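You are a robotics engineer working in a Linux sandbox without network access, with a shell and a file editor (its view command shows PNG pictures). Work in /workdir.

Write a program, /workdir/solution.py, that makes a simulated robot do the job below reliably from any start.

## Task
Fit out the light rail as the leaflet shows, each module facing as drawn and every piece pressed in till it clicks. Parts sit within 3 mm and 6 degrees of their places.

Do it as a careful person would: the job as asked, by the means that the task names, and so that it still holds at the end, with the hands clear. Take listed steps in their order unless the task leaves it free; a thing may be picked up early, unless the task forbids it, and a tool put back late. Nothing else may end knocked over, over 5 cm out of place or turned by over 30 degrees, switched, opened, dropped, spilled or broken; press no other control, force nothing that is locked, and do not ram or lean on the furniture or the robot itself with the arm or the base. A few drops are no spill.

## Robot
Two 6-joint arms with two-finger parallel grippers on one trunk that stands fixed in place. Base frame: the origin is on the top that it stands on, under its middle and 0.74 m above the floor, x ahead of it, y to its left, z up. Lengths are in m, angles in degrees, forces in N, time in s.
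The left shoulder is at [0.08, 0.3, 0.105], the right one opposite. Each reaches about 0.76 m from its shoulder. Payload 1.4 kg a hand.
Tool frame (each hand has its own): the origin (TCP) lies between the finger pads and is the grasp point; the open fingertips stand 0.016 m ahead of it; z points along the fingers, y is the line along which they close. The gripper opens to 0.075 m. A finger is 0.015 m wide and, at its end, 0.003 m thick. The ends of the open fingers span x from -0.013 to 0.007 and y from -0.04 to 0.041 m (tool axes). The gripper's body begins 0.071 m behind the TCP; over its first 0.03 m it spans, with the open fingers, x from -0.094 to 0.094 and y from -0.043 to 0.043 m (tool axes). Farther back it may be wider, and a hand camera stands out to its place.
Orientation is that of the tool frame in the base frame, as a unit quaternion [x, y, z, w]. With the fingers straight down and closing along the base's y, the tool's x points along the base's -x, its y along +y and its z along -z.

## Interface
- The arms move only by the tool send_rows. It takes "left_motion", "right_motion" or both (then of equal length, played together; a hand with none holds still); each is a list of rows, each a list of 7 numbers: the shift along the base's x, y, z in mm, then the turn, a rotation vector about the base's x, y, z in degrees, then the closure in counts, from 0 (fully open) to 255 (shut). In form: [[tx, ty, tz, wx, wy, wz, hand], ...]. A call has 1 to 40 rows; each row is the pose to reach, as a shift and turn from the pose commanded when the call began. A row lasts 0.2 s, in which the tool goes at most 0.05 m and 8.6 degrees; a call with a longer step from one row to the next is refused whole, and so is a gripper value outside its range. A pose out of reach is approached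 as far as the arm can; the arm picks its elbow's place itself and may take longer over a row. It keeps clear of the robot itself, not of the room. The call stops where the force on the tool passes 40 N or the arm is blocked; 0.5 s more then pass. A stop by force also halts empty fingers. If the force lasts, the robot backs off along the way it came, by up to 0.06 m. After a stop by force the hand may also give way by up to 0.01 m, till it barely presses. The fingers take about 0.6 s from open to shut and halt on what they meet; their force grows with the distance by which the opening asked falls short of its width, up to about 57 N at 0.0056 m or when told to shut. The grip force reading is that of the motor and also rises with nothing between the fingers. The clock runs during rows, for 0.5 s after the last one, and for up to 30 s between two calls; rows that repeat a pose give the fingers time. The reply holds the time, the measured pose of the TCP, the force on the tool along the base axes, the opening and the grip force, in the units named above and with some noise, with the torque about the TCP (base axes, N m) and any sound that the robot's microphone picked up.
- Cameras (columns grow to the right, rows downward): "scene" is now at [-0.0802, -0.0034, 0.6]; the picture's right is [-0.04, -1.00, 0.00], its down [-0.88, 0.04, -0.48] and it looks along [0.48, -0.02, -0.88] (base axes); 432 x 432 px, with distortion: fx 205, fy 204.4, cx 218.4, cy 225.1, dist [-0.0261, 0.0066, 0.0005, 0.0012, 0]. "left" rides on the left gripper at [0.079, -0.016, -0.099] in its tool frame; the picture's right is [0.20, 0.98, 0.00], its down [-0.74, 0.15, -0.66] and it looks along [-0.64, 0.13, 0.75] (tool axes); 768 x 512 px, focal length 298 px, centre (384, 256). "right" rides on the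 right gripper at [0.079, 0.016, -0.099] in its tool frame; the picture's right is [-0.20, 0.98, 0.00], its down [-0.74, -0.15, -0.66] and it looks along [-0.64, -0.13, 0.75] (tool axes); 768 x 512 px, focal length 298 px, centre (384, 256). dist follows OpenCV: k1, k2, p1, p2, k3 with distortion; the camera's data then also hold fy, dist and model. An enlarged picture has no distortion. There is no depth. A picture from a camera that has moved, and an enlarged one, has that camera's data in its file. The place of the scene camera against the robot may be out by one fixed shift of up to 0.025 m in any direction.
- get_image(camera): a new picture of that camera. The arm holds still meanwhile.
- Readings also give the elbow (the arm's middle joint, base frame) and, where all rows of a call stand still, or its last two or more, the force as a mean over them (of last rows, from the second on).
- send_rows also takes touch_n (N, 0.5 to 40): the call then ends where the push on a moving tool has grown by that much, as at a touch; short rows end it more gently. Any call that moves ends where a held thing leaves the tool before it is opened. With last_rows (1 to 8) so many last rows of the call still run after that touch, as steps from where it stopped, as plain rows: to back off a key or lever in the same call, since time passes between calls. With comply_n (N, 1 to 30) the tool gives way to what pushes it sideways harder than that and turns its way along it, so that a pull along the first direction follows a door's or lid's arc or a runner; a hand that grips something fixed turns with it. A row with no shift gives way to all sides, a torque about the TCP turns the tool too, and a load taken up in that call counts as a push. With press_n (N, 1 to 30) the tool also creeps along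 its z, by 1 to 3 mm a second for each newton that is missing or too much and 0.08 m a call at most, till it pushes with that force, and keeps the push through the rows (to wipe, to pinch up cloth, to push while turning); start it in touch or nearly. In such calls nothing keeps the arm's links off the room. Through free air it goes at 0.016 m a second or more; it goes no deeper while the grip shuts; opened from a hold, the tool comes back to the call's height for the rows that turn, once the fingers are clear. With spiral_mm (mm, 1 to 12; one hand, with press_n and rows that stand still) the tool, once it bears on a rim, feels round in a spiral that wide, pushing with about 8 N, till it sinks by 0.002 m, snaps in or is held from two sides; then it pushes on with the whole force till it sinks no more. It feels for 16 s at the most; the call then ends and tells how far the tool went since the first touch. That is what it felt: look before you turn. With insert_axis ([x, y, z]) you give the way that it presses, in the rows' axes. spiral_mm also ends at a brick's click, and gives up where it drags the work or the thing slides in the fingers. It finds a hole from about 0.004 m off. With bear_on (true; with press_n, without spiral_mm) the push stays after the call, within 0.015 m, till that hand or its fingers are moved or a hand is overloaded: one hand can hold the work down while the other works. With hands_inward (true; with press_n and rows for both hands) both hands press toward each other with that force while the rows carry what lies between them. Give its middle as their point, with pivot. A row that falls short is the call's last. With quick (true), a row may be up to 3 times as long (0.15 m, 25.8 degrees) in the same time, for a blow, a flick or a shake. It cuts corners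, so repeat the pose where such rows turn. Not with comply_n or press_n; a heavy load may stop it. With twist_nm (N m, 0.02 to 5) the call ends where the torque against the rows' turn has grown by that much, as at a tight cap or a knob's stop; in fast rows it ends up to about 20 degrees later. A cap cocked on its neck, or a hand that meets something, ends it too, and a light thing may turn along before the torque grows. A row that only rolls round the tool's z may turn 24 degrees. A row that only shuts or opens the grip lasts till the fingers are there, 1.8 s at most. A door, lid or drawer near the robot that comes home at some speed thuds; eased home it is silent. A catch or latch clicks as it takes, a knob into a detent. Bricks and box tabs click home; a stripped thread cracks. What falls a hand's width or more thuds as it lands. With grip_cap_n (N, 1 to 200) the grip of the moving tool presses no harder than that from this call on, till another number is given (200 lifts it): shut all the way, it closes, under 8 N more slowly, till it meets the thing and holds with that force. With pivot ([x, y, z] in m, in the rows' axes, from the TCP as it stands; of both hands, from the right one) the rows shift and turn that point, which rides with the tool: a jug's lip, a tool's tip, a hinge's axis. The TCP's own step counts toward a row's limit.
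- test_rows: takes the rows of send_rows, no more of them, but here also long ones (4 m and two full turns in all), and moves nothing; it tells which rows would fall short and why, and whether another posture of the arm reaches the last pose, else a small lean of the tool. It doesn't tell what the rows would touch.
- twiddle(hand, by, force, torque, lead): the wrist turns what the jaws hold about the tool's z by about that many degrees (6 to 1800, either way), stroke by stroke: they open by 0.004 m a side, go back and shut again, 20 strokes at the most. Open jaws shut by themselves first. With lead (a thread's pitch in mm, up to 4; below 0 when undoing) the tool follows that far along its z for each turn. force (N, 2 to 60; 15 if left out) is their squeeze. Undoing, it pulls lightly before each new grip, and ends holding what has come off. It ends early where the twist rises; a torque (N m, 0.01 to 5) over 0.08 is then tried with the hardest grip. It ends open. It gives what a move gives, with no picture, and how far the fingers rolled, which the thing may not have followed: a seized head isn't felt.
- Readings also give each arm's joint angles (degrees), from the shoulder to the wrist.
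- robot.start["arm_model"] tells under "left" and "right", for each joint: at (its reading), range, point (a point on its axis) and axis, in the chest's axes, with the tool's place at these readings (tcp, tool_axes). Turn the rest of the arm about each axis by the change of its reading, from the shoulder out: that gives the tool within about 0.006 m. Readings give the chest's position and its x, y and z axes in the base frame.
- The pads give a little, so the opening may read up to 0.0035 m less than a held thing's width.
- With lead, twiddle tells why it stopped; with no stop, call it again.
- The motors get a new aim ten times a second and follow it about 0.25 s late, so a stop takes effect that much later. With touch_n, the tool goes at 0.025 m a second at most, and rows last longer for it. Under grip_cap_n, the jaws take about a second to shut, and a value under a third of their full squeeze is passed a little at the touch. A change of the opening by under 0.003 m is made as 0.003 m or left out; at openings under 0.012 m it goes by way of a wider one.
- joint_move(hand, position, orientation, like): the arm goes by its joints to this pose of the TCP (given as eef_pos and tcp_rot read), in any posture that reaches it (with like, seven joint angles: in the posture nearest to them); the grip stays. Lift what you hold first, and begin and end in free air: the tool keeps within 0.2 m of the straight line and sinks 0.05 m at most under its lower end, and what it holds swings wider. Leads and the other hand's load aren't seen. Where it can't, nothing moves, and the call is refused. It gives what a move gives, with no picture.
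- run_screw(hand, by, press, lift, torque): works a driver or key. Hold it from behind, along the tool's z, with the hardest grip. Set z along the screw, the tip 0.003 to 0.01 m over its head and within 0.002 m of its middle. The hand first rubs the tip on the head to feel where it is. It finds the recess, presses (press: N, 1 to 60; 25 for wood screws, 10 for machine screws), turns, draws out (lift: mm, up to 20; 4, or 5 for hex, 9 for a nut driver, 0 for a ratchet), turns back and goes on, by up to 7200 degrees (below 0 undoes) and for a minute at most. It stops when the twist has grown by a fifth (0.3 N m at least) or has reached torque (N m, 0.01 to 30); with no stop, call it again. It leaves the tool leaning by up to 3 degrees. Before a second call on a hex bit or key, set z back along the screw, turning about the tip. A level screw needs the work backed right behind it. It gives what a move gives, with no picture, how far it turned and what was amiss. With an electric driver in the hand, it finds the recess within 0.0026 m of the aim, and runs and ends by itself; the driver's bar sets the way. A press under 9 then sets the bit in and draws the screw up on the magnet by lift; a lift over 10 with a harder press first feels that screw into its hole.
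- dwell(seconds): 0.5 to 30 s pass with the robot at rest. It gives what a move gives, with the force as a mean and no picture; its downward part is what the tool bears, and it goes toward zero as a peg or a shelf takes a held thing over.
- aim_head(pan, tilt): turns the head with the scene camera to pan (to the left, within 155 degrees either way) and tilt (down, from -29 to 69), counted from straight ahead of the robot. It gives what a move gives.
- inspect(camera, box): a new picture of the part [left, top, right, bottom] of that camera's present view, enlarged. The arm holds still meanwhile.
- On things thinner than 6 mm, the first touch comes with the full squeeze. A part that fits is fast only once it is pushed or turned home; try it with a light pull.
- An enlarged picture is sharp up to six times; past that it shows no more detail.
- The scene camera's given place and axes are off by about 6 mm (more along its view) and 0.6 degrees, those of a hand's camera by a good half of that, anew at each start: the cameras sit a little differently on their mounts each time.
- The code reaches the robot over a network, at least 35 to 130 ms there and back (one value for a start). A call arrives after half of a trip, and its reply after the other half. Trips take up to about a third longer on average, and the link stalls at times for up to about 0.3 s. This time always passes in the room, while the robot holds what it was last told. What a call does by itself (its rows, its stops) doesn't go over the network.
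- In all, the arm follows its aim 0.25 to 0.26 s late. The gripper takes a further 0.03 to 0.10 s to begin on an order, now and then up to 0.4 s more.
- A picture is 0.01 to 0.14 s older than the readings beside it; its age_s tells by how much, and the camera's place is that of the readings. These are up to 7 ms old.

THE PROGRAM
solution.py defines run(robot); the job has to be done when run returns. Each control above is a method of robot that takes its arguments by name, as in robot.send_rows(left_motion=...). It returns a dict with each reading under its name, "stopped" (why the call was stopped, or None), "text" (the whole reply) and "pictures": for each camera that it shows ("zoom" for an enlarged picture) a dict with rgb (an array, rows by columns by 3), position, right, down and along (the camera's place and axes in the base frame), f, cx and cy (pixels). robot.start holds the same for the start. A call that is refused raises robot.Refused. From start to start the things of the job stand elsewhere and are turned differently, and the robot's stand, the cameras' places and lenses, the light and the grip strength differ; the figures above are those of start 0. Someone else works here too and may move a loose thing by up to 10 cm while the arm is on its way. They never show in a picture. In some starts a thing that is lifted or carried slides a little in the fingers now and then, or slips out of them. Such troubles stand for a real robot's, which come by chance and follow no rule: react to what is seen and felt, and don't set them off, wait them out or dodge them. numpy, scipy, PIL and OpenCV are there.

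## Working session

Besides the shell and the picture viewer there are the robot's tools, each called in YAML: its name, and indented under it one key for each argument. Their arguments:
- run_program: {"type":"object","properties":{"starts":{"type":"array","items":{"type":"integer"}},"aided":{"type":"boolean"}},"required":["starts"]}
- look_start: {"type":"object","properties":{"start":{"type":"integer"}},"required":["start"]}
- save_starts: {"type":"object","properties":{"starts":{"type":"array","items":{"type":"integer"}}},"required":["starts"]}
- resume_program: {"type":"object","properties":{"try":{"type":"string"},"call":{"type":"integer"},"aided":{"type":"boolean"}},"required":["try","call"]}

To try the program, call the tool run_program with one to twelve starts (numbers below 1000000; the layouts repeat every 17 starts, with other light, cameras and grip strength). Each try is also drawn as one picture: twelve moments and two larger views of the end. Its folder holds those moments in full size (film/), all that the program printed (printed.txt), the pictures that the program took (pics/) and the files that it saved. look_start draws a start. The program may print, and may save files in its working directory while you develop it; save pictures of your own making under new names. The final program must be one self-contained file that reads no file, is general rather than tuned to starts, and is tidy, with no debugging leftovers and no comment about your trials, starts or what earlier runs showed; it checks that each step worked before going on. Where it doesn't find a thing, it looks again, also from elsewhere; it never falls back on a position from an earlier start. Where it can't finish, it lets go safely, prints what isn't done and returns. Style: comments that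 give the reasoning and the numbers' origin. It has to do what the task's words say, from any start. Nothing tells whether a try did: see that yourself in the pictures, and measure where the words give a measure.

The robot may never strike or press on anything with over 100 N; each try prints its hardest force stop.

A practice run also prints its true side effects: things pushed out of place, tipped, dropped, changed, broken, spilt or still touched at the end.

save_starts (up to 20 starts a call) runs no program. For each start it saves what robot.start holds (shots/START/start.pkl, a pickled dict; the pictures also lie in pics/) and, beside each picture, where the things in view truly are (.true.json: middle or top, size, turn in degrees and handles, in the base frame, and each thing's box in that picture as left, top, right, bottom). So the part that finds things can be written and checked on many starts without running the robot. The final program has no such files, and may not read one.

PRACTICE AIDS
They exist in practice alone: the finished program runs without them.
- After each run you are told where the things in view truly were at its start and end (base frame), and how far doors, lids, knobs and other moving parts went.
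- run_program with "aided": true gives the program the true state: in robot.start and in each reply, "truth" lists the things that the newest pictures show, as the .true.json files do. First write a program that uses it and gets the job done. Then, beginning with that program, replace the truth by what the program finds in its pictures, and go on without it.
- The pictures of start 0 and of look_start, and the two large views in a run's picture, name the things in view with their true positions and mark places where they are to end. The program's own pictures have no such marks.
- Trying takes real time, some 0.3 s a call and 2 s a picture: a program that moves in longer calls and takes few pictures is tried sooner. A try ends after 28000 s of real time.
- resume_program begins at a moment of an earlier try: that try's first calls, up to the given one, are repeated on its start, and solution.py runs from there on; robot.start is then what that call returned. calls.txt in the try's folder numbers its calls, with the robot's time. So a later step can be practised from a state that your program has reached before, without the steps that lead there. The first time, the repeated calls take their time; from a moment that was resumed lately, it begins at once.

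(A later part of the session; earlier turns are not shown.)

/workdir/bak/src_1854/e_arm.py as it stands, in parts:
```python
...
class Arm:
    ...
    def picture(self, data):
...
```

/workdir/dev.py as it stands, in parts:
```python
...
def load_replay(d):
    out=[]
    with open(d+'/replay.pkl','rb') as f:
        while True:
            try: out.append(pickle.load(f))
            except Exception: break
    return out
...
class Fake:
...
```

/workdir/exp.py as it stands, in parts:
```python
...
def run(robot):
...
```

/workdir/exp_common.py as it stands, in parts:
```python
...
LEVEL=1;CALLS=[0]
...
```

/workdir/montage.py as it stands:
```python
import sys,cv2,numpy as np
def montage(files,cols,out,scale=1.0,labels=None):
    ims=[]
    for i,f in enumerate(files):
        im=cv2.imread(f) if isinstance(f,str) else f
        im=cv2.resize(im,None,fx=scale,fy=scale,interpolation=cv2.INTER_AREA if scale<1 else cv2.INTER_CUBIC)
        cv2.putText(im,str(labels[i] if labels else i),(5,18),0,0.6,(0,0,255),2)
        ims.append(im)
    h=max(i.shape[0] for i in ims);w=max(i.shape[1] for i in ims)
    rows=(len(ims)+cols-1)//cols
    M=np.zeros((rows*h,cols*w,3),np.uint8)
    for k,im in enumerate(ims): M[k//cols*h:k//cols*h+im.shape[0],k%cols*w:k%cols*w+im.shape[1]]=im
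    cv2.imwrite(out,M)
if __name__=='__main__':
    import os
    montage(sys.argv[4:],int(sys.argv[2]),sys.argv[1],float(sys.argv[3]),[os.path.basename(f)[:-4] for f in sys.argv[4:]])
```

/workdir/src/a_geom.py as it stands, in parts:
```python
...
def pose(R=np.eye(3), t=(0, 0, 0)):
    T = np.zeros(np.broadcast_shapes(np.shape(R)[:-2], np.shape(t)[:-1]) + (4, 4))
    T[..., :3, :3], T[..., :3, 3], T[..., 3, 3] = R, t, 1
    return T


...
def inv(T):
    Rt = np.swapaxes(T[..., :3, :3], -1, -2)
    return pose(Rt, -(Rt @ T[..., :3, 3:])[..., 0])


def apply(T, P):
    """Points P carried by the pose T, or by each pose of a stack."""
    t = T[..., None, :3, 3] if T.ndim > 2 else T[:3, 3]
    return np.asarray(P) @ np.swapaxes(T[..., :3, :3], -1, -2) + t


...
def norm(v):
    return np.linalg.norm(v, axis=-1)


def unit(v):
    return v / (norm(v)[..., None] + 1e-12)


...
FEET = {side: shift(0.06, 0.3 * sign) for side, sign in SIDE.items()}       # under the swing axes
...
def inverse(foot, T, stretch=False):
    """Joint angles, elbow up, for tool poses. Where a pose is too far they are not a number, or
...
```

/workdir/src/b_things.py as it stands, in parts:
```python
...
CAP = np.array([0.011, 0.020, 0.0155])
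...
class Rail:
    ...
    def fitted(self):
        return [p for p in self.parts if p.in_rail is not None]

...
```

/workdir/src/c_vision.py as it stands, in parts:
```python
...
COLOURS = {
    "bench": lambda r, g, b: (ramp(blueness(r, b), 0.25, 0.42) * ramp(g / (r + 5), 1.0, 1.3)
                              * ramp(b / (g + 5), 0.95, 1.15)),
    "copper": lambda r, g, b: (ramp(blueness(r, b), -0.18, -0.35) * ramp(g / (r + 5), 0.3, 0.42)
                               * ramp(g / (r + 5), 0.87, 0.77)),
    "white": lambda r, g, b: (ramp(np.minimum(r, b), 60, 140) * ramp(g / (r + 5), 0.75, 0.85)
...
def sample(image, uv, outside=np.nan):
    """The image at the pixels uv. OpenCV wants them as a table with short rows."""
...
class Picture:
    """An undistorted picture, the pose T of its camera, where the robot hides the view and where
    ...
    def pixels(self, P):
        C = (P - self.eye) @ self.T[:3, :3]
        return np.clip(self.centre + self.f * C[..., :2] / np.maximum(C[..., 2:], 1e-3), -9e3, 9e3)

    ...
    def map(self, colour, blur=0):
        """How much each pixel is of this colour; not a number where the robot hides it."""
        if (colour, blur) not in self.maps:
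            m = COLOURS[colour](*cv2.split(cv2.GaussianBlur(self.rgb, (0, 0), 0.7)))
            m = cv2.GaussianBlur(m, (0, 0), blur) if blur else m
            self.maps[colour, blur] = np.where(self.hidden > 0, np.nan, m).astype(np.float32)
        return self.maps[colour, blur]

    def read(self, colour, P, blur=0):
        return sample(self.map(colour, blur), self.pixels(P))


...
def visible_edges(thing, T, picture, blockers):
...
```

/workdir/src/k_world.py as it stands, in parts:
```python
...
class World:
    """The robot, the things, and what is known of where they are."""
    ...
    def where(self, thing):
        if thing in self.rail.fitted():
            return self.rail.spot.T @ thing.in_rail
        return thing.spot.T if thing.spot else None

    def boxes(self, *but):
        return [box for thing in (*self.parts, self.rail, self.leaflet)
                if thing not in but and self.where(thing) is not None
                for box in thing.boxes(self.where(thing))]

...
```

View /workdir/v/a1.png

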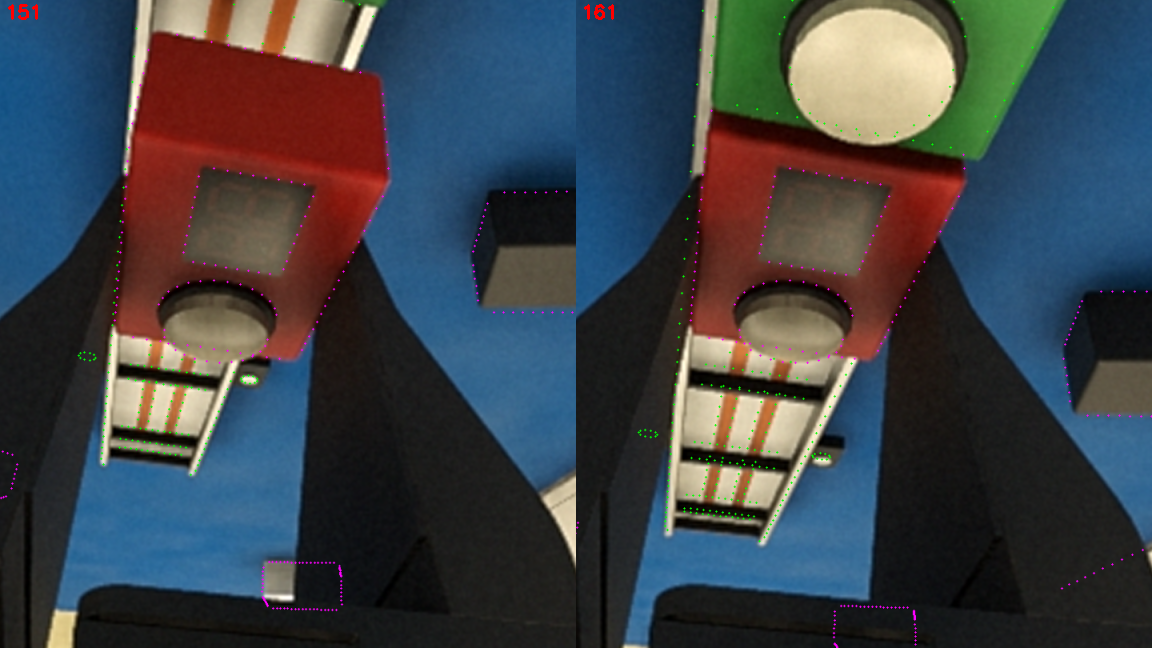

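```bash
cd /workdir && cat > colours.py <<'E'
# samples the colours just inside the expected edges of all sightings (good or not) of a replay
exec(open('/workdir/dev.py').read())
exec(open('/workdir/exp.py').read())
import collections
d=sys.argv[1];LEVEL=0;OUT=sys.stdout
fake=Fake(d);data=collections.defaultdict(list)
old=World.sight
def sg(self,picture,thing,**o):
    r=old(self,picture,thing,**o)
    if r or isinstance(thing.spot,Hold):
        T=thing.spot.T;e=visible_edges(thing,T,picture,self.boxes(thing,*self.rail.fitted() if thing is self.rail else ()))
        if len(e['at']) and picture.f/norm(T[:3,3]-picture.eye)>1500:
            uv=picture.pixels(apply(T,e['at']-e['out']*e['depth'][:,None]));ok=sample(picture.hidden,uv,1)==0
            rgb=sample(cv2.GaussianBlur(picture.rgb,(0,0),.7),uv)
            for c in set(e['colour']): data[thing.colour or thing.name,c].append(rgb[ok&(e['colour']==c)])
            k=ok&e['outline']
            if isinstance(thing.spot,Spot) and thing.colour: data['bench','bench'].append(sample(picture.rgb,picture.pixels(apply(T,e['at']+e['out']*0.004)))[k])
    return r
World.sight=sg
import io,contextlib
try:
    with contextlib.redirect_stdout(io.StringIO()): run(fake)
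except Diverged as e: pass
pickle.dump({k:np.vstack(v) for k,v in data.items()},open(d+'/colours.pkl','wb'))
E
export OMP_NUM_THREADS=1 OPENBLAS_NUM_THREADS=1; (for s in 025_start36 025_start34 025_start39; do SRC=bak/src_1945 python colours.py runs/$s; done) & SRC=bak/src_1945 python colours.py runs/025_start37; wait
cat > cview.py <<'E'
exec(open('/workdir/dev.py').read())
for d in sys.argv[1:]:
    D=pickle.load(open(d+'/colours.pkl','rb'));print(d)
    for k in sorted(D):
        v=D[k];v=v[np.isfinite(v).all(1)]
        if len(v)<50: continue
        m=COLOURS[k[1]](*v.T);bad=v[m<0.3]
        print(' ',k,len(v),'median',np.median(v,0).round(),'low %.2f'%(m<0.3).mean(),np.median(bad,0).round() if len(bad)>0.03*len(v) else '')
E
python cview.py runs/025_start3{6,7}
```

```text
runs/025_start36
  ('bench', 'bench') 1171 median [ 29.  69. 108.] low 0.02 
  ('dark', np.str_('drab')) 108 median [38. 38. 35.] low 0.00 
  ('green', np.str_('green')) 958 median [ 42. 101.  44.] low 0.07 [39. 53. 44.]
  ('green', np.str_('white')) 131 median [230. 220. 185.] low 0.00 
  ('grey', np.str_('grey')) 458 median [94. 98. 92.] low 0.12 [36. 34. 28.]
  ('grey', np.str_('light')) 291 median [147. 145. 131.] low 0.00 
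  ('grey', np.str_('white')) 408 median [158. 153. 133.] low 0.01 
  ('purple', np.str_('purple')) 122 median [114.  77. 140.] low 0.04 [75. 59. 72.]
  ('rail', np.str_('copper')) 532 median [184. 102.  45.] low 0.01 
  ('rail', np.str_('dark')) 666 median [60. 54. 43.] low 0.06 [82. 49. 27.]
  ('rail', np.str_('green')) 304 median [ 62. 128.  53.] low 0.09 [185. 166. 125.]
  ('rail', np.str_('grey')) 124 median [101.  99.  87.] low 0.02 
  ('rail', np.str_('light')) 88 median [111. 113. 108.] low 0.00 
  ('rail', np.str_('white')) 907 median [214. 205. 181.] low 0.01 
  ('red', np.str_('red')) 5107 median [121.  40.  29.] low 0.34 [92. 47. 37.]
  ('red', np.str_('white')) 756 median [156. 141. 108.] low 0.00 
  ('white', np.str_('white')) 122 median [236. 228. 207.] low 0.02 
  ('yellow', np.str_('yellow')) 122 median [218. 181.  33.] low 0.00 
runs/025_start37
  ('bench', 'bench') 6945 median [ 28.  67. 106.] low 0.07 [149. 142. 110.]
  ('dark', np.str_('dark')) 1924 median [26. 26. 23.] low 0.03 
  ('dark', np.str_('drab')) 1242 median [36. 35. 34.] low 0.00 
  ('green', np.str_('green')) 1140 median [ 44. 108.  46.] low 0.12 [105. 114.  96.]
  ('green', np.str_('white')) 154 median [216. 209. 177.] low 0.00 
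  ('grey', np.str_('grey')) 500 median [82. 87. 77.] low 0.02 
  ('grey', np.str_('light')) 321 median [118. 118. 112.] low 0.01 
  ('grey', np.str_('white')) 408 median [130. 128. 108.] low 0.01 
  ('purple', np.str_('purple')) 2038 median [ 90.  67. 110.] low 0.26 [84. 70. 88.]
  ('purple', np.str_('white')) 280 median [184. 179. 147.] low 0.00 
  ('rail', np.str_('copper')) 605 median [130.  64.  25.] low 0.02 
  ('rail', np.str_('dark')) 792 median [28. 26. 20.] low 0.00 
  ('rail', np.str_('green')) 1146 median [ 57. 142.  56.] low 0.08 [71. 60. 39.]
  ('rail', np.str_('grey')) 2879 median [132. 133. 119.] low 0.11 [29. 31. 27.]
  ('rail', np.str_('light')) 1727 median [135. 135. 122.] low 0.00 
  ('rail', np.str_('red')) 223 median [155.  46.  33.] low 0.22 [116.  60.  47.]
  ('rail', np.str_('white')) 3983 median [191. 188. 164.] low 0.01 
  ('rail', np.str_('yellow')) 576 median [218. 180.  33.] low 0.07 [192. 184. 151.]
  ('red', np.str_('red')) 6077 median [150.  38.  29.] low 0.11 [106.  59.  62.]
  ('red', np.str_('white')) 640 median [221. 215. 183.] low 0.00 
  ('white', np.str_('white')) 1654 median [195. 192. 166.] low 0.02 
  ('yellow', np.str_('white')) 252 median [210. 205. 175.] low 0.00 
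  ('yellow', np.str_('yellow')) 1979 median [169. 136.  21.] low 0.14 [144. 129. 103.]
```

```bash
cd /workdir && export OMP_NUM_THREADS=1 OPENBLAS_NUM_THREADS=1; grep -n "PLAN\|^==\|take\|fingers don\|put " runs/025_start37/printed.txt | cut -c1-100 | head -70; sed -n 1,45p runs/025_start34/printed.txt | cut -c1-110
```

```text
3:== survey call 84 clock 178 real 84
4:PLAN feed module left True 1.1 tilt 15 15
5:take [-0.22 -0.    1.12]
19:== feed module True call 113 clock 219 real 109
20:PLAN green module left True 1.0 tilt 10 10
21:take [-1.09 -0.24  0.28]
34:== green module True call 140 clock 257 real 131
35:PLAN red module left False 4.5 tilt 40 40
36:take [ 3.76  1.18 15.06]
37:take [-1.99 -0.86 -4.65]
38:take [-2.11 -1.91 -1.8 ]
39:take [1.39 0.72 5.21]
40:red module: the fingers don't get round it
41:PLAN purple module left False 2.4 tilt 15 15
42:take [-1.15  1.19 -0.01]
46:put [-0.31 0.21 6.62 | 0.00 0.00 0.00]
47:PLAN yellow module left False 2.5 tilt 25 25
48:take [-0.73  1.95  3.96]
49:take [-0.48  0.66  0.48]
52:put [0.90 2.03 1.84 | 0.00 0.00 0.00]
53:PLAN red module left False 4.8 tilt 45 45
54:take [ 0.42 -0.32  6.05]
55:take [-2.4  -2.25 -6.21]
56:take [-2.41 -3.32 -1.66]
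57:take [ -7.    -4.93 -21.3 ]
58:red module: the fingers don't get round it
59:PLAN red module left False 6.3 tilt 45 45
61:PLAN red module left False 8.2 tilt 45 45
62:take [0.13 1.55 6.3 ]
63:take [0.4  1.15 3.78]
64:take [0.45 0.91 1.27]
68:put [0.41 -1.60 -4.08 | 0.00 0.00 0.00]
69:PLAN red module left True 0.9 tilt 0 0
70:take [-0.19  0.84  2.08]
71:take [-0.8  -0.43 -0.65]
76:PLAN red module left True 0.9 tilt 5 5
77:take [  5.99   2.75 -14.29]
78:take [  6.55   2.53 -13.62]
79:take [  5.75   4.29 -13.43]
80:take [  5.23   4.24 -14.12]
81:red module: the fingers don't get round it
82:PLAN red module left True 1.9 tilt 35 35
83:take [  1.81   2.32 -10.2 ]
84:take [  1.61   1.9  -11.19]
85:take [ -0.92   0.95 -10.53]
86:take [  0.5   -0.69 -10.73]
87:red module: the fingers don't get round it
88:PLAN red module left True 2.7 tilt 0 0
89:take [ 0.11 -1.45 -5.49]
90:take [-0.78 -1.4  -7.28]
91:take [-2.33 -1.11 -5.86]
92:take [-0.17 -0.21 -6.16]
93:red module: the fingers don't get round it
94:PLAN red module left False 3.1 tilt 0 0
95:take [0.58 0.35 0.64]
99:put [0.10 0.16 -1.27 | 0.00 0.00 0.00]
100:PLAN red module left True 0.9 tilt 5 5
101:take [-0.01  0.14  0.53]
120:== red module True call 352 clock 555 real 300
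121:PLAN white module left False 2.9 tilt 10 10
122:take [ 0.26 -0.06  2.11]
123:take [ 0.37 -0.57 -0.93]
126:put [0.31 -0.08 0.99 | 0.00 0.00 0.00]
127:PLAN white module left True 0.8 tilt 0 0
128:take [0.57 0.81 0.44]
139:== white module True call 395 clock 616 real 334
140:PLAN yellow module left True 0.9 tilt 5 5
141:take [-0.24 -1.13  4.79]
142:take [-0.04 -0.01  2.27]
143:take [ 0.08  1.23 -1.33]
calibrate left leaflet [50. -8. 68. 85.  0. 30.] False [np.float64(-0.2), np.float64(-0.7), np.float64(-0.6), 
calibrate right rail [  60.   -8.   68.   85.    0. -105.] False [np.float64(-0.2), np.float64(2.1), np.float6
arrow {}
arrow {180: np.float32(0.004073208)}
== survey call 67 clock 109 real 57
PLAN feed module left False 6.1 tilt 50 42
take [-2.01 -1.13  0.23]
take [ 2.77 -0.41  2.54]
take [ 1.99 -0.33  1.29]
grip 0.0571 57.2
hold 0.15 [0.09 1.00 -0.15 | -0.24 -0.12 -0.05]
HELD False 3.7 [370. 430.  13.] 50
put [2.46 1.16 0.20 | 0.00 0.00 0.00]
PLAN feed module left True 0.8 tilt 0 0
take [ 1.28 -1.31  0.52]
grip 0.0389 56.9
HELD True 1.0 [292.63 135.03  20.  ] 1
feed module: the rail isn't seen
HELD True 1.0 [292.63 135.01  20.  ] 1
feed module: the rail isn't seen
HELD True 1.0 [292.64 135.    20.  ] 1
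feed module: the rail isn't seen
HELD True 1.0 [292.64 134.99  20.  ] 1
feed module: the rail isn't seen
HELD True 1.0 [292.64 134.98  20.  ] 1
feed module: the rail isn't seen
HELD True 1.0 [292.65 134.98  20.  ] 1
feed module: the rail isn't seen
HELD True 1.0 [292.65 134.97  20.  ] 1
feed module: the rail isn't seen
HELD True 1.0 [292.65 134.96  20.  ] 1
feed module: the rail isn't seen
HELD True 1.0 [292.65 134.96  20.  ] 1
feed module: the rail isn't seen
HELD True 1.0 [292.66 134.96  20.  ] 1
feed module: the rail isn't seen
HELD True 1.0 [292.66 134.95  20.  ] 1
feed module: the rail isn't seen
HELD True 1.0 [292.66 134.95  20.  ] 1
feed module: the rail isn't seen
HELD True 1.0 [292.66 134.95  20.  ] 1
feed module: the rail isn't seen
== feed module False call 113 clock 153 real 94
                                                                                                              
NOT DONE ["the rail isn't seen", "the rail isn't seen", "the rail isn't seen", "the rail isn't seen", "the rai
```

```bash
cd /workdir && export OMP_NUM_THREADS=1 OPENBLAS_NUM_THREADS=1; cat > tq.py <<'E'
exec(open('/workdir/dev.py').read())
log=load_replay(sys.argv[1]);side=sys.argv[2];a,b=map(int,sys.argv[3:5]);F=FEET[side]
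def rp(r): return pose(Rotation.from_quat(r[side+'_tcp_rot']).as_matrix(),r[side+'_eef_pos'])
aim=rp(log[0][2]);np.set_printoptions(precision=2,suppress=True,linewidth=200)
for k,(n,args,r) in enumerate(log):
    if n=='send_rows' and side+'_motion' in args:
        rows=np.array(args[side+'_motion']);P=pose(Rotation.from_rotvec(rows[:,3:6],degrees=True).as_matrix()@aim[:3,:3],aim[:3,3]+rows[:,:3]/1000);aim=P[-1]
        if r['stopped']: aim=rp(r)
        J=np.array(r[side+'_joint angles'])
        if a<=k<=b: print(k,len(rows),'cmd',inverse(F,aim)[1:4].round(1),'cmd-read',inverse(F,aim)-inverse(F,rp(r)),'dxyz',((aim-rp(r))[:3,3]*1000).round(1),'F',r[side+'_ft_force'],(r['stopped'] or '')[:20],J[[1,3,4]],'short' in r['text'])
    elif a<=k<=b and n=='dwell': print(k,'dwell','cmd-read',inverse(F,aim)-inverse(F,rp(r)))
E
python tq.py runs/025_start37 left 140 160;  python tq.py runs/025_start37 left 200 245 | cut -c1-170
```

```text
140 6 cmd [28.7 74.8 71.4] cmd-read [-0.07 -0.81 -0.88  0.42  0.19  0.  ] dxyz [2.2 0.2 8.9] F [-0.9, -1.4, -0.8]  [29.5 75.6 71.1] False
141 2 cmd [28.7 74.8 71.4] cmd-read [-0.07 -0.63 -0.78  0.35  0.12  0.01] dxyz [2.  0.  7.3] F [0.3, 0.8, -1.1]  [29.3 75.6 71.1] False
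142 14 cmd [58.6 34.4 56.7] cmd-read [ 0.21  0.58 -0.69  0.23  0.37 -0.11] dxyz [-1.5  3.  -1.8] F [-5.2, -3.5, -1.9]  [58.  35.1 56.5] False
144 5 cmd [64.4 27.8 57.1] cmd-read [ 0.33  0.17 -0.23  0.36 -0.33 -0.41] dxyz [-2.6  1.6 -1.1] F [2.6, 1.9, -0.7]  [64.  28.5 56.5] False
146 5 cmd [67.8 25.7 54.2] cmd-read [ 0.31  0.32  1.96 -1.31 -0.54 -0.4 ] dxyz [ -2.3   0.8 -13.1] F [1.4, -0.3, 1.1]  [67.  24.7 54.9] False
148 4 cmd [69.  24.3 55.7] cmd-read [ 0.22  0.82 -1.67  1.04 -0.3   0.14] dxyz [-0.8  1.1 -0.3] F [-4.0, -2.9, -1.0]  [68.2 26.  54.7] False
150 3 cmd [69.9 22.9 56.3] cmd-read [-0.03 -0.64  2.66 -1.63 -0.36 -0.22] dxyz [ 0.3 -1.4 -6.7] F [3.0, 2.1, 0.7]  [70.8 19.6 58.2] False
152 3 cmd [68.6 23.3 55.3] cmd-read [ 0.29 -2.14  4.24 -2.59 -0.52  0.24] dxyz [-0.3  1.5  0.8] F [-0.1, -0.5, 0.2]  [70.5 19.5 57.6] False
154 3 cmd [69.7 21.  56.5] cmd-read [ 0.04 -0.28 -0.5   0.03 -0.14 -0.07] dxyz [1.3 1.1 5.7] F [-2.7, -2.1, -0.8]  [69.9 21.7 56.4] False
155 6 cmd [66.  18.6 63.8] cmd-read [ 0.12 -1.83  4.3  -2.03 -0.2  -0.24] dxyz [-1.6 -0.1 -3.3] F [-2.0, -1.9, -0.3]  [66.2 17.7 64. ] False
156 23 cmd [19.6 86.  70.4] cmd-read [-0.24 -0.49  0.01  0.7  -0.63 -0.5 ] dxyz [-1.5 -3.9  2.7] F [3.8, 2.3, 1.3]  [20.1 86.  69.7] False
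157 8 cmd [  4.3 108.6  71.9] cmd-read [-0.49 -0.23 -0.16  0.97 -0.56 -0.21] dxyz [-2.4 -4.6  2. ] F [2.8, 1.3, 1.0]  [  4.7 108.7  71.1] False
159 6 cmd [  6.  114.6  65.6] cmd-read [-0.27  0.78  0.33 -0.22 -0.45  0.22] dxyz [-1.4 -2.8 -4.7] F [-0.2, 0.2, 1.2]  [  5.3 114.3  65.9] False
200 3 cmd [71.4 23.3 49.5] cmd-read [ 0.18  0.44  0.19 -0.61 -0.09  0.49] dxyz [ 0.1  1.8 -4.7] F [-3.1, -1.9, -0.3]  [71.  23.1 50.1] False
202 3 cmd [73.5 22.5 51.5] cmd-read [-0.02  0.97  3.45 -1.41  0.39 -0.15] dxyz [ -6.1  -3.4 -28.5] F [-2.6, -2.6, 3.1]  [73.1 17.7 53.6] False
204 3 cmd [73.6 22.4 51.6] cmd-read [ 0.23   nan   nan   nan -0.21  0.36] dxyz [ -2.8  -0.  -11. ] F [1.1, -0.9, 3.3]  [75.6 16.3 55. ] False
206 2 cmd [73.8 22.3 51.9] cmd-read [ 0.07  0.11  3.39  0.21 -0.01  0.16] dxyz [ -9.4  -6.4 -22.1] F [-1.1, -1.5, 1.0]  [73.7 18.9 51.7] False
207 6 cmd [67.1 23.8 55.5] cmd-read [-0.   -2.81  5.76 -2.48  0.2   0.03] dxyz [-3.  -1.6 -1.2] F [0.6, 1.5, 0.0]  [70.  17.9 58. ] False
208 7 cmd [54.4 44.1 45.7] cmd-read [-0.45  0.34  1.   -0.52  0.79  0.94] dxyz [ 0.8 -3.1 -8.1] F [-1.5, -0.2, -0.5]  [54.  43.2 46.2] False
211 16 cmd [-9.5 69.7 86.8] cmd-read [-0.06 -0.73  1.5  -0.1  -0.58  0.06] dxyz [-0.8 -4.1 -4. ] F [0.9, 0.6, 2.2]  [-8.7 68.2 86.9] False
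216 17 cmd [61.  32.8 49.8] cmd-read [-0.45 -1.62  6.95 -3.99  0.76  0.76] dxyz [ -0.6  -4.3 -18.4] F [2.9, 2.5, 2.4]  [62.7 25.7 53.9] False
218 7 cmd [63.2 36.2 45.9] cmd-read [ 0.18 -1.45  4.66 -3.4  -0.27 -0.26] dxyz [-1.5  0.5 -7.9] F [5.1, 3.8, 1.0]  [64.8 31.2 49.5] False
220 4 cmd [66.2 33.2 43.5] cmd-read [ 0.11 -1.6   6.15 -4.79 -0.32 -0.25] dxyz [ -0.1   0.5 -12.8] F [-0.7, -0.2, 1.5]  [67.5 27.7 47.9] False
222 3 cmd [65.5 32.8 44. ] cmd-read [-0.21 -1.27  3.4  -2.34 -0.39  0.55] dxyz [ 2.3 -2.9 -3.8] F [3.3, 3.4, 0.2]  [67.  29.  46.6] False
224 3 cmd [67.1 31.4 45.1] cmd-read [-0.26 -1.35  4.56 -3.04 -0.31  0.47] dxyz [ 1.8 -3.6 -8.8] F [0.7, 1.9, 0.9]  [68.7 26.2 48.5] False
226 2 cmd [67.1 31.4 45.1] cmd-read [-0.26 -0.63  1.82 -1.93 -0.14  0.27] dxyz [ 4.1 -1.2 -1.2] F [-2.1, -0.6, -0.2]  [68.2 28.6 47.6] False
227 6 cmd [60.1 34.  50.6] cmd-read [-0.34 -2.34  2.23 -1.79  0.51  0.54] dxyz [ 3.2 -0.7 13.7] F [1.2, 1.5, -0.1]  [62.  32.5 51.9] False
229 11 cmd [17.4 99.1 68.2] cmd-read [-0.33 -1.27  1.57 -0.81  1.05  0.29] dxyz [-3.2 -0.6  1.7] F [2.2, 1.1, -0.4]  [18.7 97.5 69. ] False
231 7 cmd [ 20.5 106.2  55.8] cmd-read [ 0.06  0.44  1.21 -1.42  0.89 -0.29] dxyz [-3.1  1.3 -6.2] F [0.1, 0.2, -0.3]  [ 20.1 105.   57.2] False
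232 5 cmd [ 21.1 107.4  53.8] cmd-read [-0.26  0.62  1.05 -1.38  1.03 -0.14] dxyz [-1.7  0.4 -6.4] F [1.4, 0.7, 0.8]  [ 20.4 106.4  55.1] False
233 2 cmd [ 20.5 107.   54.2] cmd-read [-0.3   0.11  0.56 -0.85  0.44  0.2 ] dxyz [ 0.8 -0.2 -2.3] F [2.9, 1.0, -0.1]  [ 20.4 106.5  55. ] False
234 2 cmd [ 20.5 107.   54.2] cmd-read [-0.3  -0.    0.7  -1.07  0.4   0.12] dxyz [ 1.  -0.2 -2.3] F [-0.2, 0.2, -0.3]  [ 20.4 106.4  55.1] False
235 6 cmd [17.3 98.7 67.9] cmd-read [-0.47 -0.58  0.04 -0.31  0.27  1.09] dxyz [ 3.4 -0.4  3.3] F [-0.4, -0.4, -1.0]  [18.  98.5 68.4] False
237 24 cmd [16.4 94.4 70.6] cmd-read [ 0.32  0.69  0.25 -0.56 -0.53 -0.37] dxyz [ 0.5  0.9 -5.2] F [-1.7, -2.3, -0.1]  [15.7 94.3 71. ] False
238 11 cmd [18.5 94.  71.2] cmd-read [ 0.    0.65  0.16 -0.47 -0.35 -0.3 ] dxyz [ 1.5 -0.1 -4.6] F [-0.1, 0.7, 0.3]  [17.8 93.8 71.6] False
240 5 cmd [20.  98.3 65.7] cmd-read [-0.23  0.83  1.01 -1.14  0.16  0.05] dxyz [-0.3 -1.4 -8.9] F [-0.9, 0.4, 1.7]  [19.2 97.3 66.8] False
242 5 cmd [ 21.3 102.5  59.9] cmd-read [-0.53  1.07  0.77 -0.97  0.53  0.62] dxyz [-0.5 -2.4 -8.9] F [-0.4, 0.7, 0.6]  [ 20.2 101.8  60.8] False
244 3 cmd [ 21.3 102.8  59.7] cmd-read [-0.49  1.17  0.26 -0.52  0.48  0.41] dxyz [ 0.2 -1.7 -7.3] F [0.2, 0.5, 0.1]  [ 20.2 102.5  60.2] False
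```

```bash
cd /workdir && export OMP_NUM_THREADS=1 OPENBLAS_NUM_THREADS=1; ls runs/*/rib_*; cat > ribv.py <<'E'
exec(open('/workdir/dev.py').read())
fs=[]
for f in sys.argv[2:]:
    rgb,ff,c,C,T,ribbed=pickle.load(open(f,'rb'))
    im=(255*(rgb[...,::-1]/255.)**0.6).astype(np.uint8);cv2.putText(im,str(ribbed),(20,80),0,2,(0,255,0),3)
    cv2.imwrite('/tmp/r%d.png'%len(fs),im);fs.append('/tmp/r%d.png'%len(fs))
os.system('python montage.py v/%s.png 3 0.5 '%sys.argv[1]+' '.join(fs))
E
python ribv.py rib1 runs/*/rib_*.pkl
```

```text
runs/024_start12/rib_1.pkl
runs/024_start12/rib_10.pkl
runs/024_start12/rib_11.pkl
runs/024_start12/rib_12.pkl
runs/024_start12/rib_13.pkl
runs/024_start12/rib_14.pkl
runs/024_start12/rib_15.pkl
runs/024_start12/rib_16.pkl
runs/024_start12/rib_17.pkl
runs/024_start12/rib_18.pkl
runs/024_start12/rib_19.pkl
runs/024_start12/rib_2.pkl
runs/024_start12/rib_20.pkl
runs/024_start12/rib_21.pkl
runs/024_start12/rib_22.pkl
runs/024_start12/rib_23.pkl
runs/024_start12/rib_24.pkl
runs/024_start12/rib_25.pkl
runs/024_start12/rib_26.pkl
runs/024_start12/rib_27.pkl
runs/024_start12/rib_28.pkl
runs/024_start12/rib_29.pkl
runs/024_start12/rib_3.pkl
runs/024_start12/rib_30.pkl
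runs/024_start12/rib_4.pkl
runs/024_start12/rib_5.pkl
runs/024_start12/rib_6.pkl
runs/024_start12/rib_7.pkl
runs/024_start12/rib_8.pkl
runs/024_start12/rib_9.pkl
runs/025_start37/rib_1.pkl
runs/025_start37/rib_2.pkl
```

View /workdir/v/rib1.png

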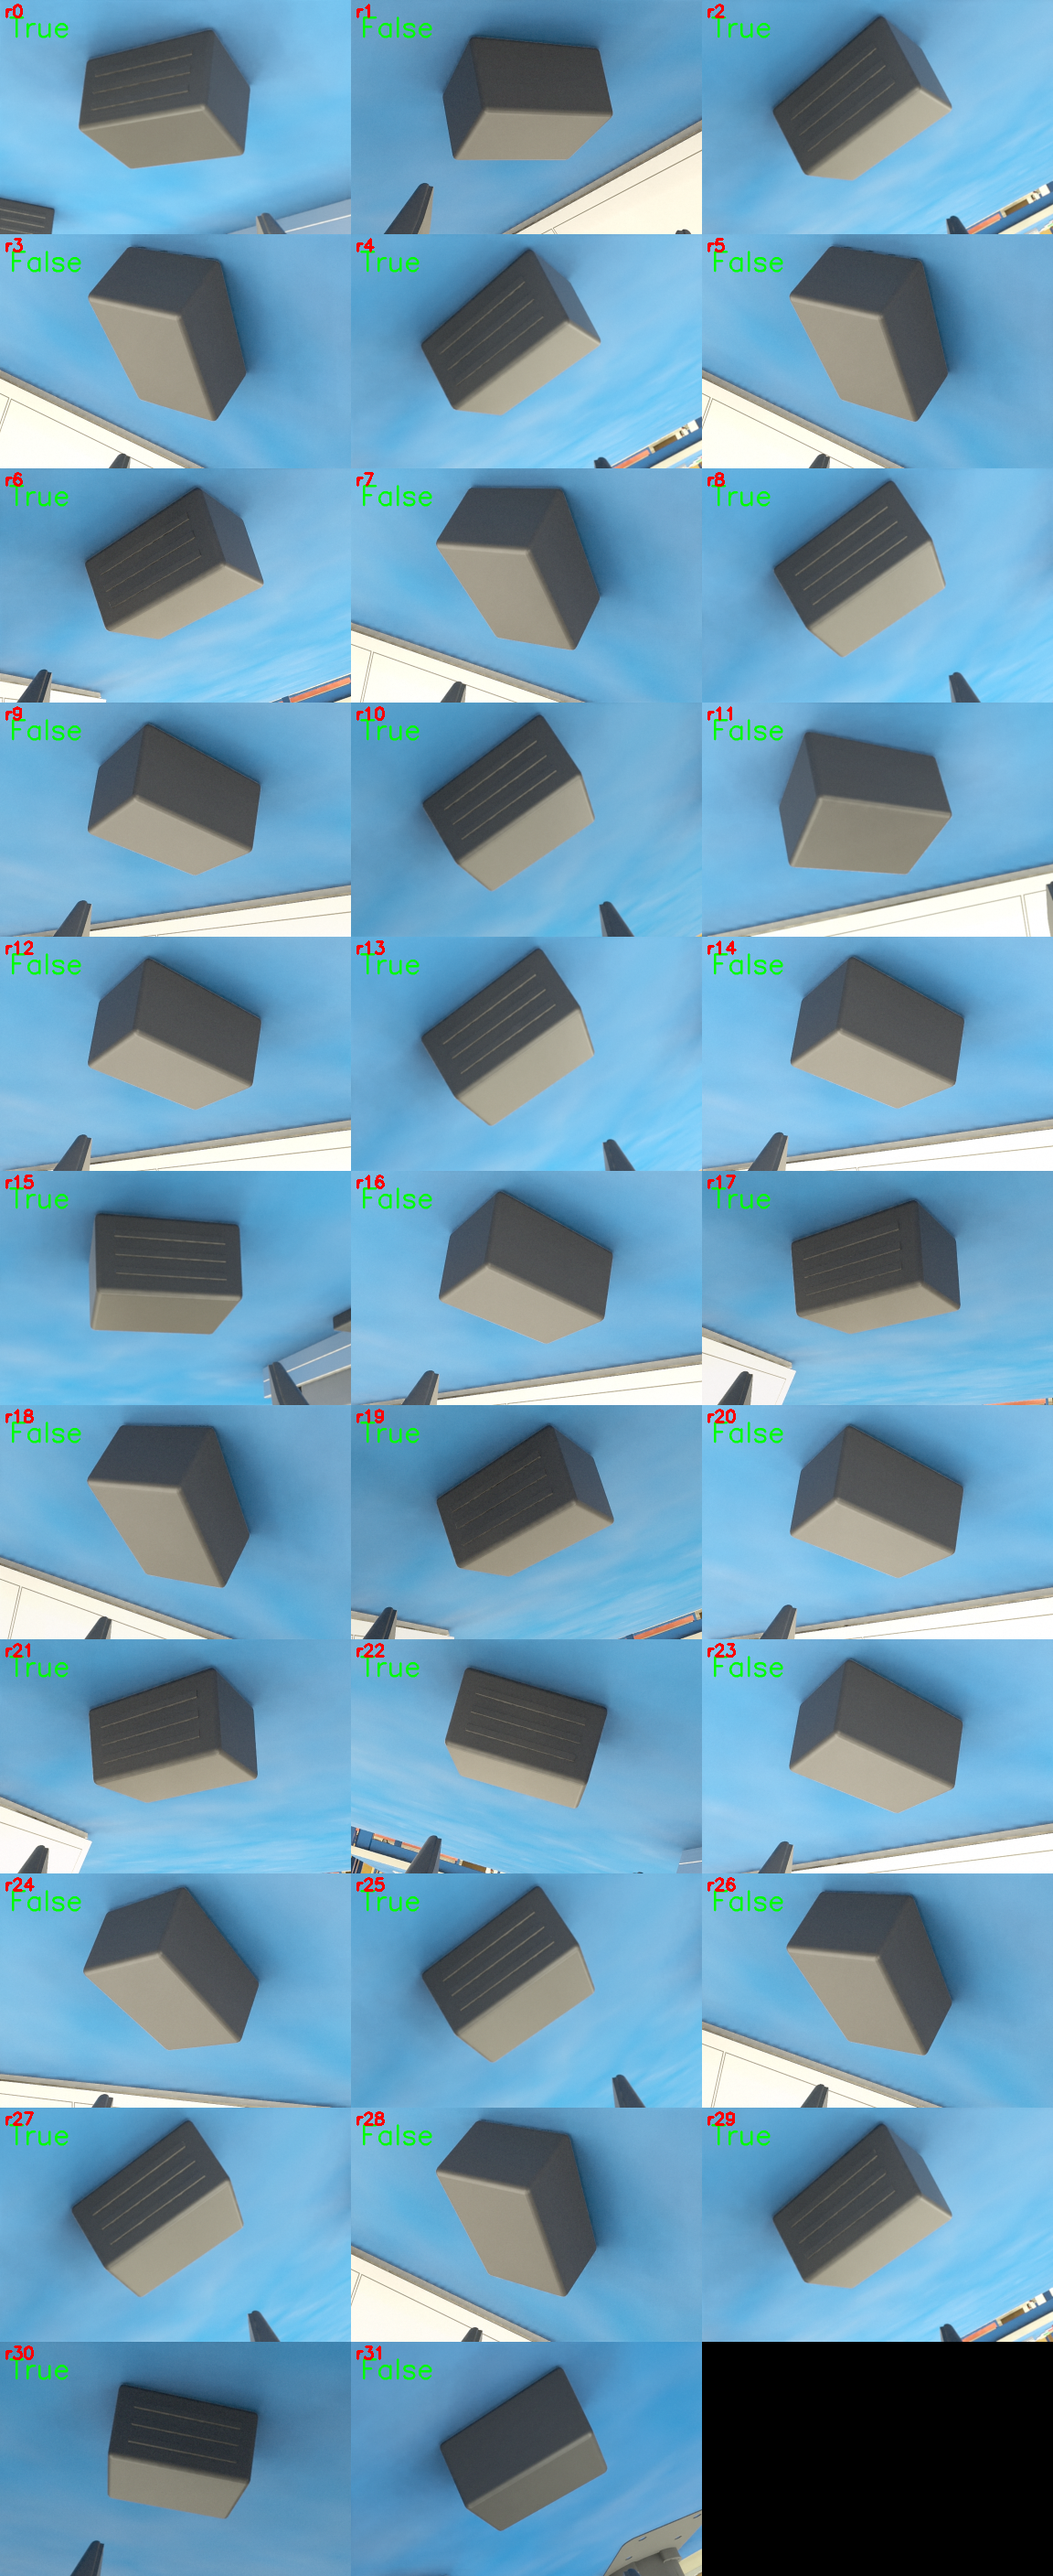

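```bash
cd /workdir && export OMP_NUM_THREADS=1 OPENBLAS_NUM_THREADS=1; cat > ribt.py <<'E'
exec(open('/workdir/dev.py').read())
np.set_printoptions(precision=1,suppress=True,linewidth=200)
def ribs(p,T):
    x=np.arange(-90,91)*1e-4
    P=np.stack(np.broadcast_arrays(x[:,None],np.linspace(-0.011,0.011,88),CAP[2]),-1)
    face=sample(p.rgb,p.pixels(apply(T,P))).mean(-1)
    strips=face.reshape(len(x),4,-1).mean(-1).astype(np.float32)
    lines=abs(cv2.GaussianBlur(strips,(1,0),0,sigmaY=1.5)-cv2.GaussianBlur(strips,(1,0),0,sigmaY=8))
    peaks=cv2.dilate(lines,np.ones((7,1))).mean(1)
    comb=np.minimum(np.minimum(peaks[20:61],peaks[70:111]),peaks[120:161])
    return comb.max(),comb.argmax()-20,np.median(lines),face.mean(),(np.argsort(-np.where(lines[:,1]==cv2.dilate(lines,np.ones((25,1)))[:,1],lines[:,1],0))[:3]-90)
for f in sorted(sys.argv[1:]):
    rgb,ff,c,C,T,ribbed=pickle.load(open(f,'rb'))
    p=Picture.__new__(Picture);p.rgb=rgb.astype(np.float32);p.f=ff;p.centre=c;p.T=C
    r=ribs(p,T);print(f[9:],ribbed,'%.2f %d noise %.2f mean %.0f'%r[:4],r[4],'ratio %.1f'%(r[0]/r[2]),'view',(unit(apply(inv(T),p.eye)-CAP*Z)*10).round())
E
python ribt.py runs/*/rib_*.pkl
```

```text
start12/rib_1.pkl True 6.20 6 noise 0.53 mean 35 [ 59 -42   8] ratio 11.7 view [5. 5. 7.]
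start12/rib_10.pkl False 0.33 12 noise 0.14 mean 27 [-11 -40  53] ratio 2.4 view [-5.  4.  8.]
start12/rib_11.pkl True 7.93 4 noise 0.58 mean 30 [-44   6  56] ratio 13.7 view [4. 3. 9.]
start12/rib_12.pkl False 0.30 -2 noise 0.16 mean 35 [-53  55 -84] ratio 1.9 view [-6.  6.  5.]
start12/rib_13.pkl True 8.67 4 noise 0.61 mean 31 [-44   6  57] ratio 14.2 view [4. 3. 9.]
start12/rib_14.pkl False 0.30 2 noise 0.17 mean 34 [-32  14  50] ratio 1.8 view [-6.  6.  5.]
start12/rib_15.pkl True 6.81 5 noise 0.39 mean 29 [  8 -43  58] ratio 17.3 view [4. 4. 8.]
start12/rib_16.pkl False 0.24 13 noise 0.14 mean 35 [ 74  33 -72] ratio 1.7 view [-6.  7.  5.]
start12/rib_17.pkl True 15.96 2 noise 1.01 mean 35 [-45   5  55] ratio 15.8 view [5. 0. 9.]
start12/rib_18.pkl False 0.28 5 noise 0.13 mean 34 [ 59  28 -59] ratio 2.2 view [-5.  4.  8.]
start12/rib_19.pkl True 14.43 2 noise 0.92 mean 28 [-45  55   5] ratio 15.7 view [5. 0. 9.]
start12/rib_2.pkl False 0.21 8 noise 0.13 mean 36 [ 40  90 -41] ratio 1.7 view [-6.  4.  6.]
start12/rib_20.pkl False 0.27 10 noise 0.13 mean 36 [33 -2 59] ratio 2.1 view [-5.  4.  8.]
start12/rib_21.pkl True 15.60 2 noise 1.00 mean 34 [-45  55   5] ratio 15.6 view [5. 0. 9.]
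start12/rib_22.pkl False 0.27 18 noise 0.15 mean 40 [ 71  25 -33] ratio 1.9 view [-5.  4.  8.]
start12/rib_23.pkl True 11.88 0 noise 0.73 mean 30 [-47   3  53] ratio 16.2 view [ 4. -2.  9.]
start12/rib_24.pkl False 0.33 4 noise 0.13 mean 36 [28 57  1] ratio 2.4 view [-5.  4.  8.]
start12/rib_25.pkl True 6.66 5 noise 0.46 mean 29 [-42   8  58] ratio 14.6 view [4. 5. 8.]
start12/rib_26.pkl False 0.29 3 noise 0.14 mean 33 [-35 -83  -4] ratio 2.1 view [-6.  7.  5.]
start12/rib_27.pkl True 4.53 5 noise 0.33 mean 23 [-43   7  58] ratio 13.6 view [4. 4. 8.]
start12/rib_28.pkl False 0.31 -13 noise 0.13 mean 39 [-32  25  41] ratio 2.4 view [-5.  4.  8.]
start12/rib_29.pkl True 7.61 5 noise 0.47 mean 31 [-43   8  58] ratio 16.3 view [4. 5. 8.]
start12/rib_3.pkl True 9.99 5 noise 0.53 mean 31 [-43  57   7] ratio 18.8 view [3. 1. 9.]
start12/rib_30.pkl False 0.28 -20 noise 0.14 mean 40 [ 40 -20 -45] ratio 2.1 view [-5.  4.  8.]
start12/rib_4.pkl False 0.37 5 noise 0.15 mean 36 [-21 -64 -36] ratio 2.5 view [-6.  6.  6.]
start12/rib_5.pkl True 15.13 2 noise 0.96 mean 31 [  4  54 -46] ratio 15.7 view [5. 0. 9.]
start12/rib_6.pkl False 0.33 16 noise 0.15 mean 35 [18 51 81] ratio 2.2 view [-6.  7.  5.]
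start12/rib_7.pkl True 16.13 1 noise 0.97 mean 32 [-45   4  54] ratio 16.7 view [5. 0. 9.]
start12/rib_8.pkl False 0.34 -19 noise 0.15 mean 33 [90 54 38] ratio 2.2 view [-6.  6.  5.]
start12/rib_9.pkl True 8.23 3 noise 0.57 mean 31 [-44   6  56] ratio 14.3 view [4. 3. 9.]
start37/rib_1.pkl True 8.16 -9 noise 0.53 mean 18 [-56  44  -6] ratio 15.5 view [-5.  1.  9.]
start37/rib_2.pkl False 0.20 18 noise 0.10 mean 26 [-80  63  21] ratio 2.0 view [4. 1. 9.]
```

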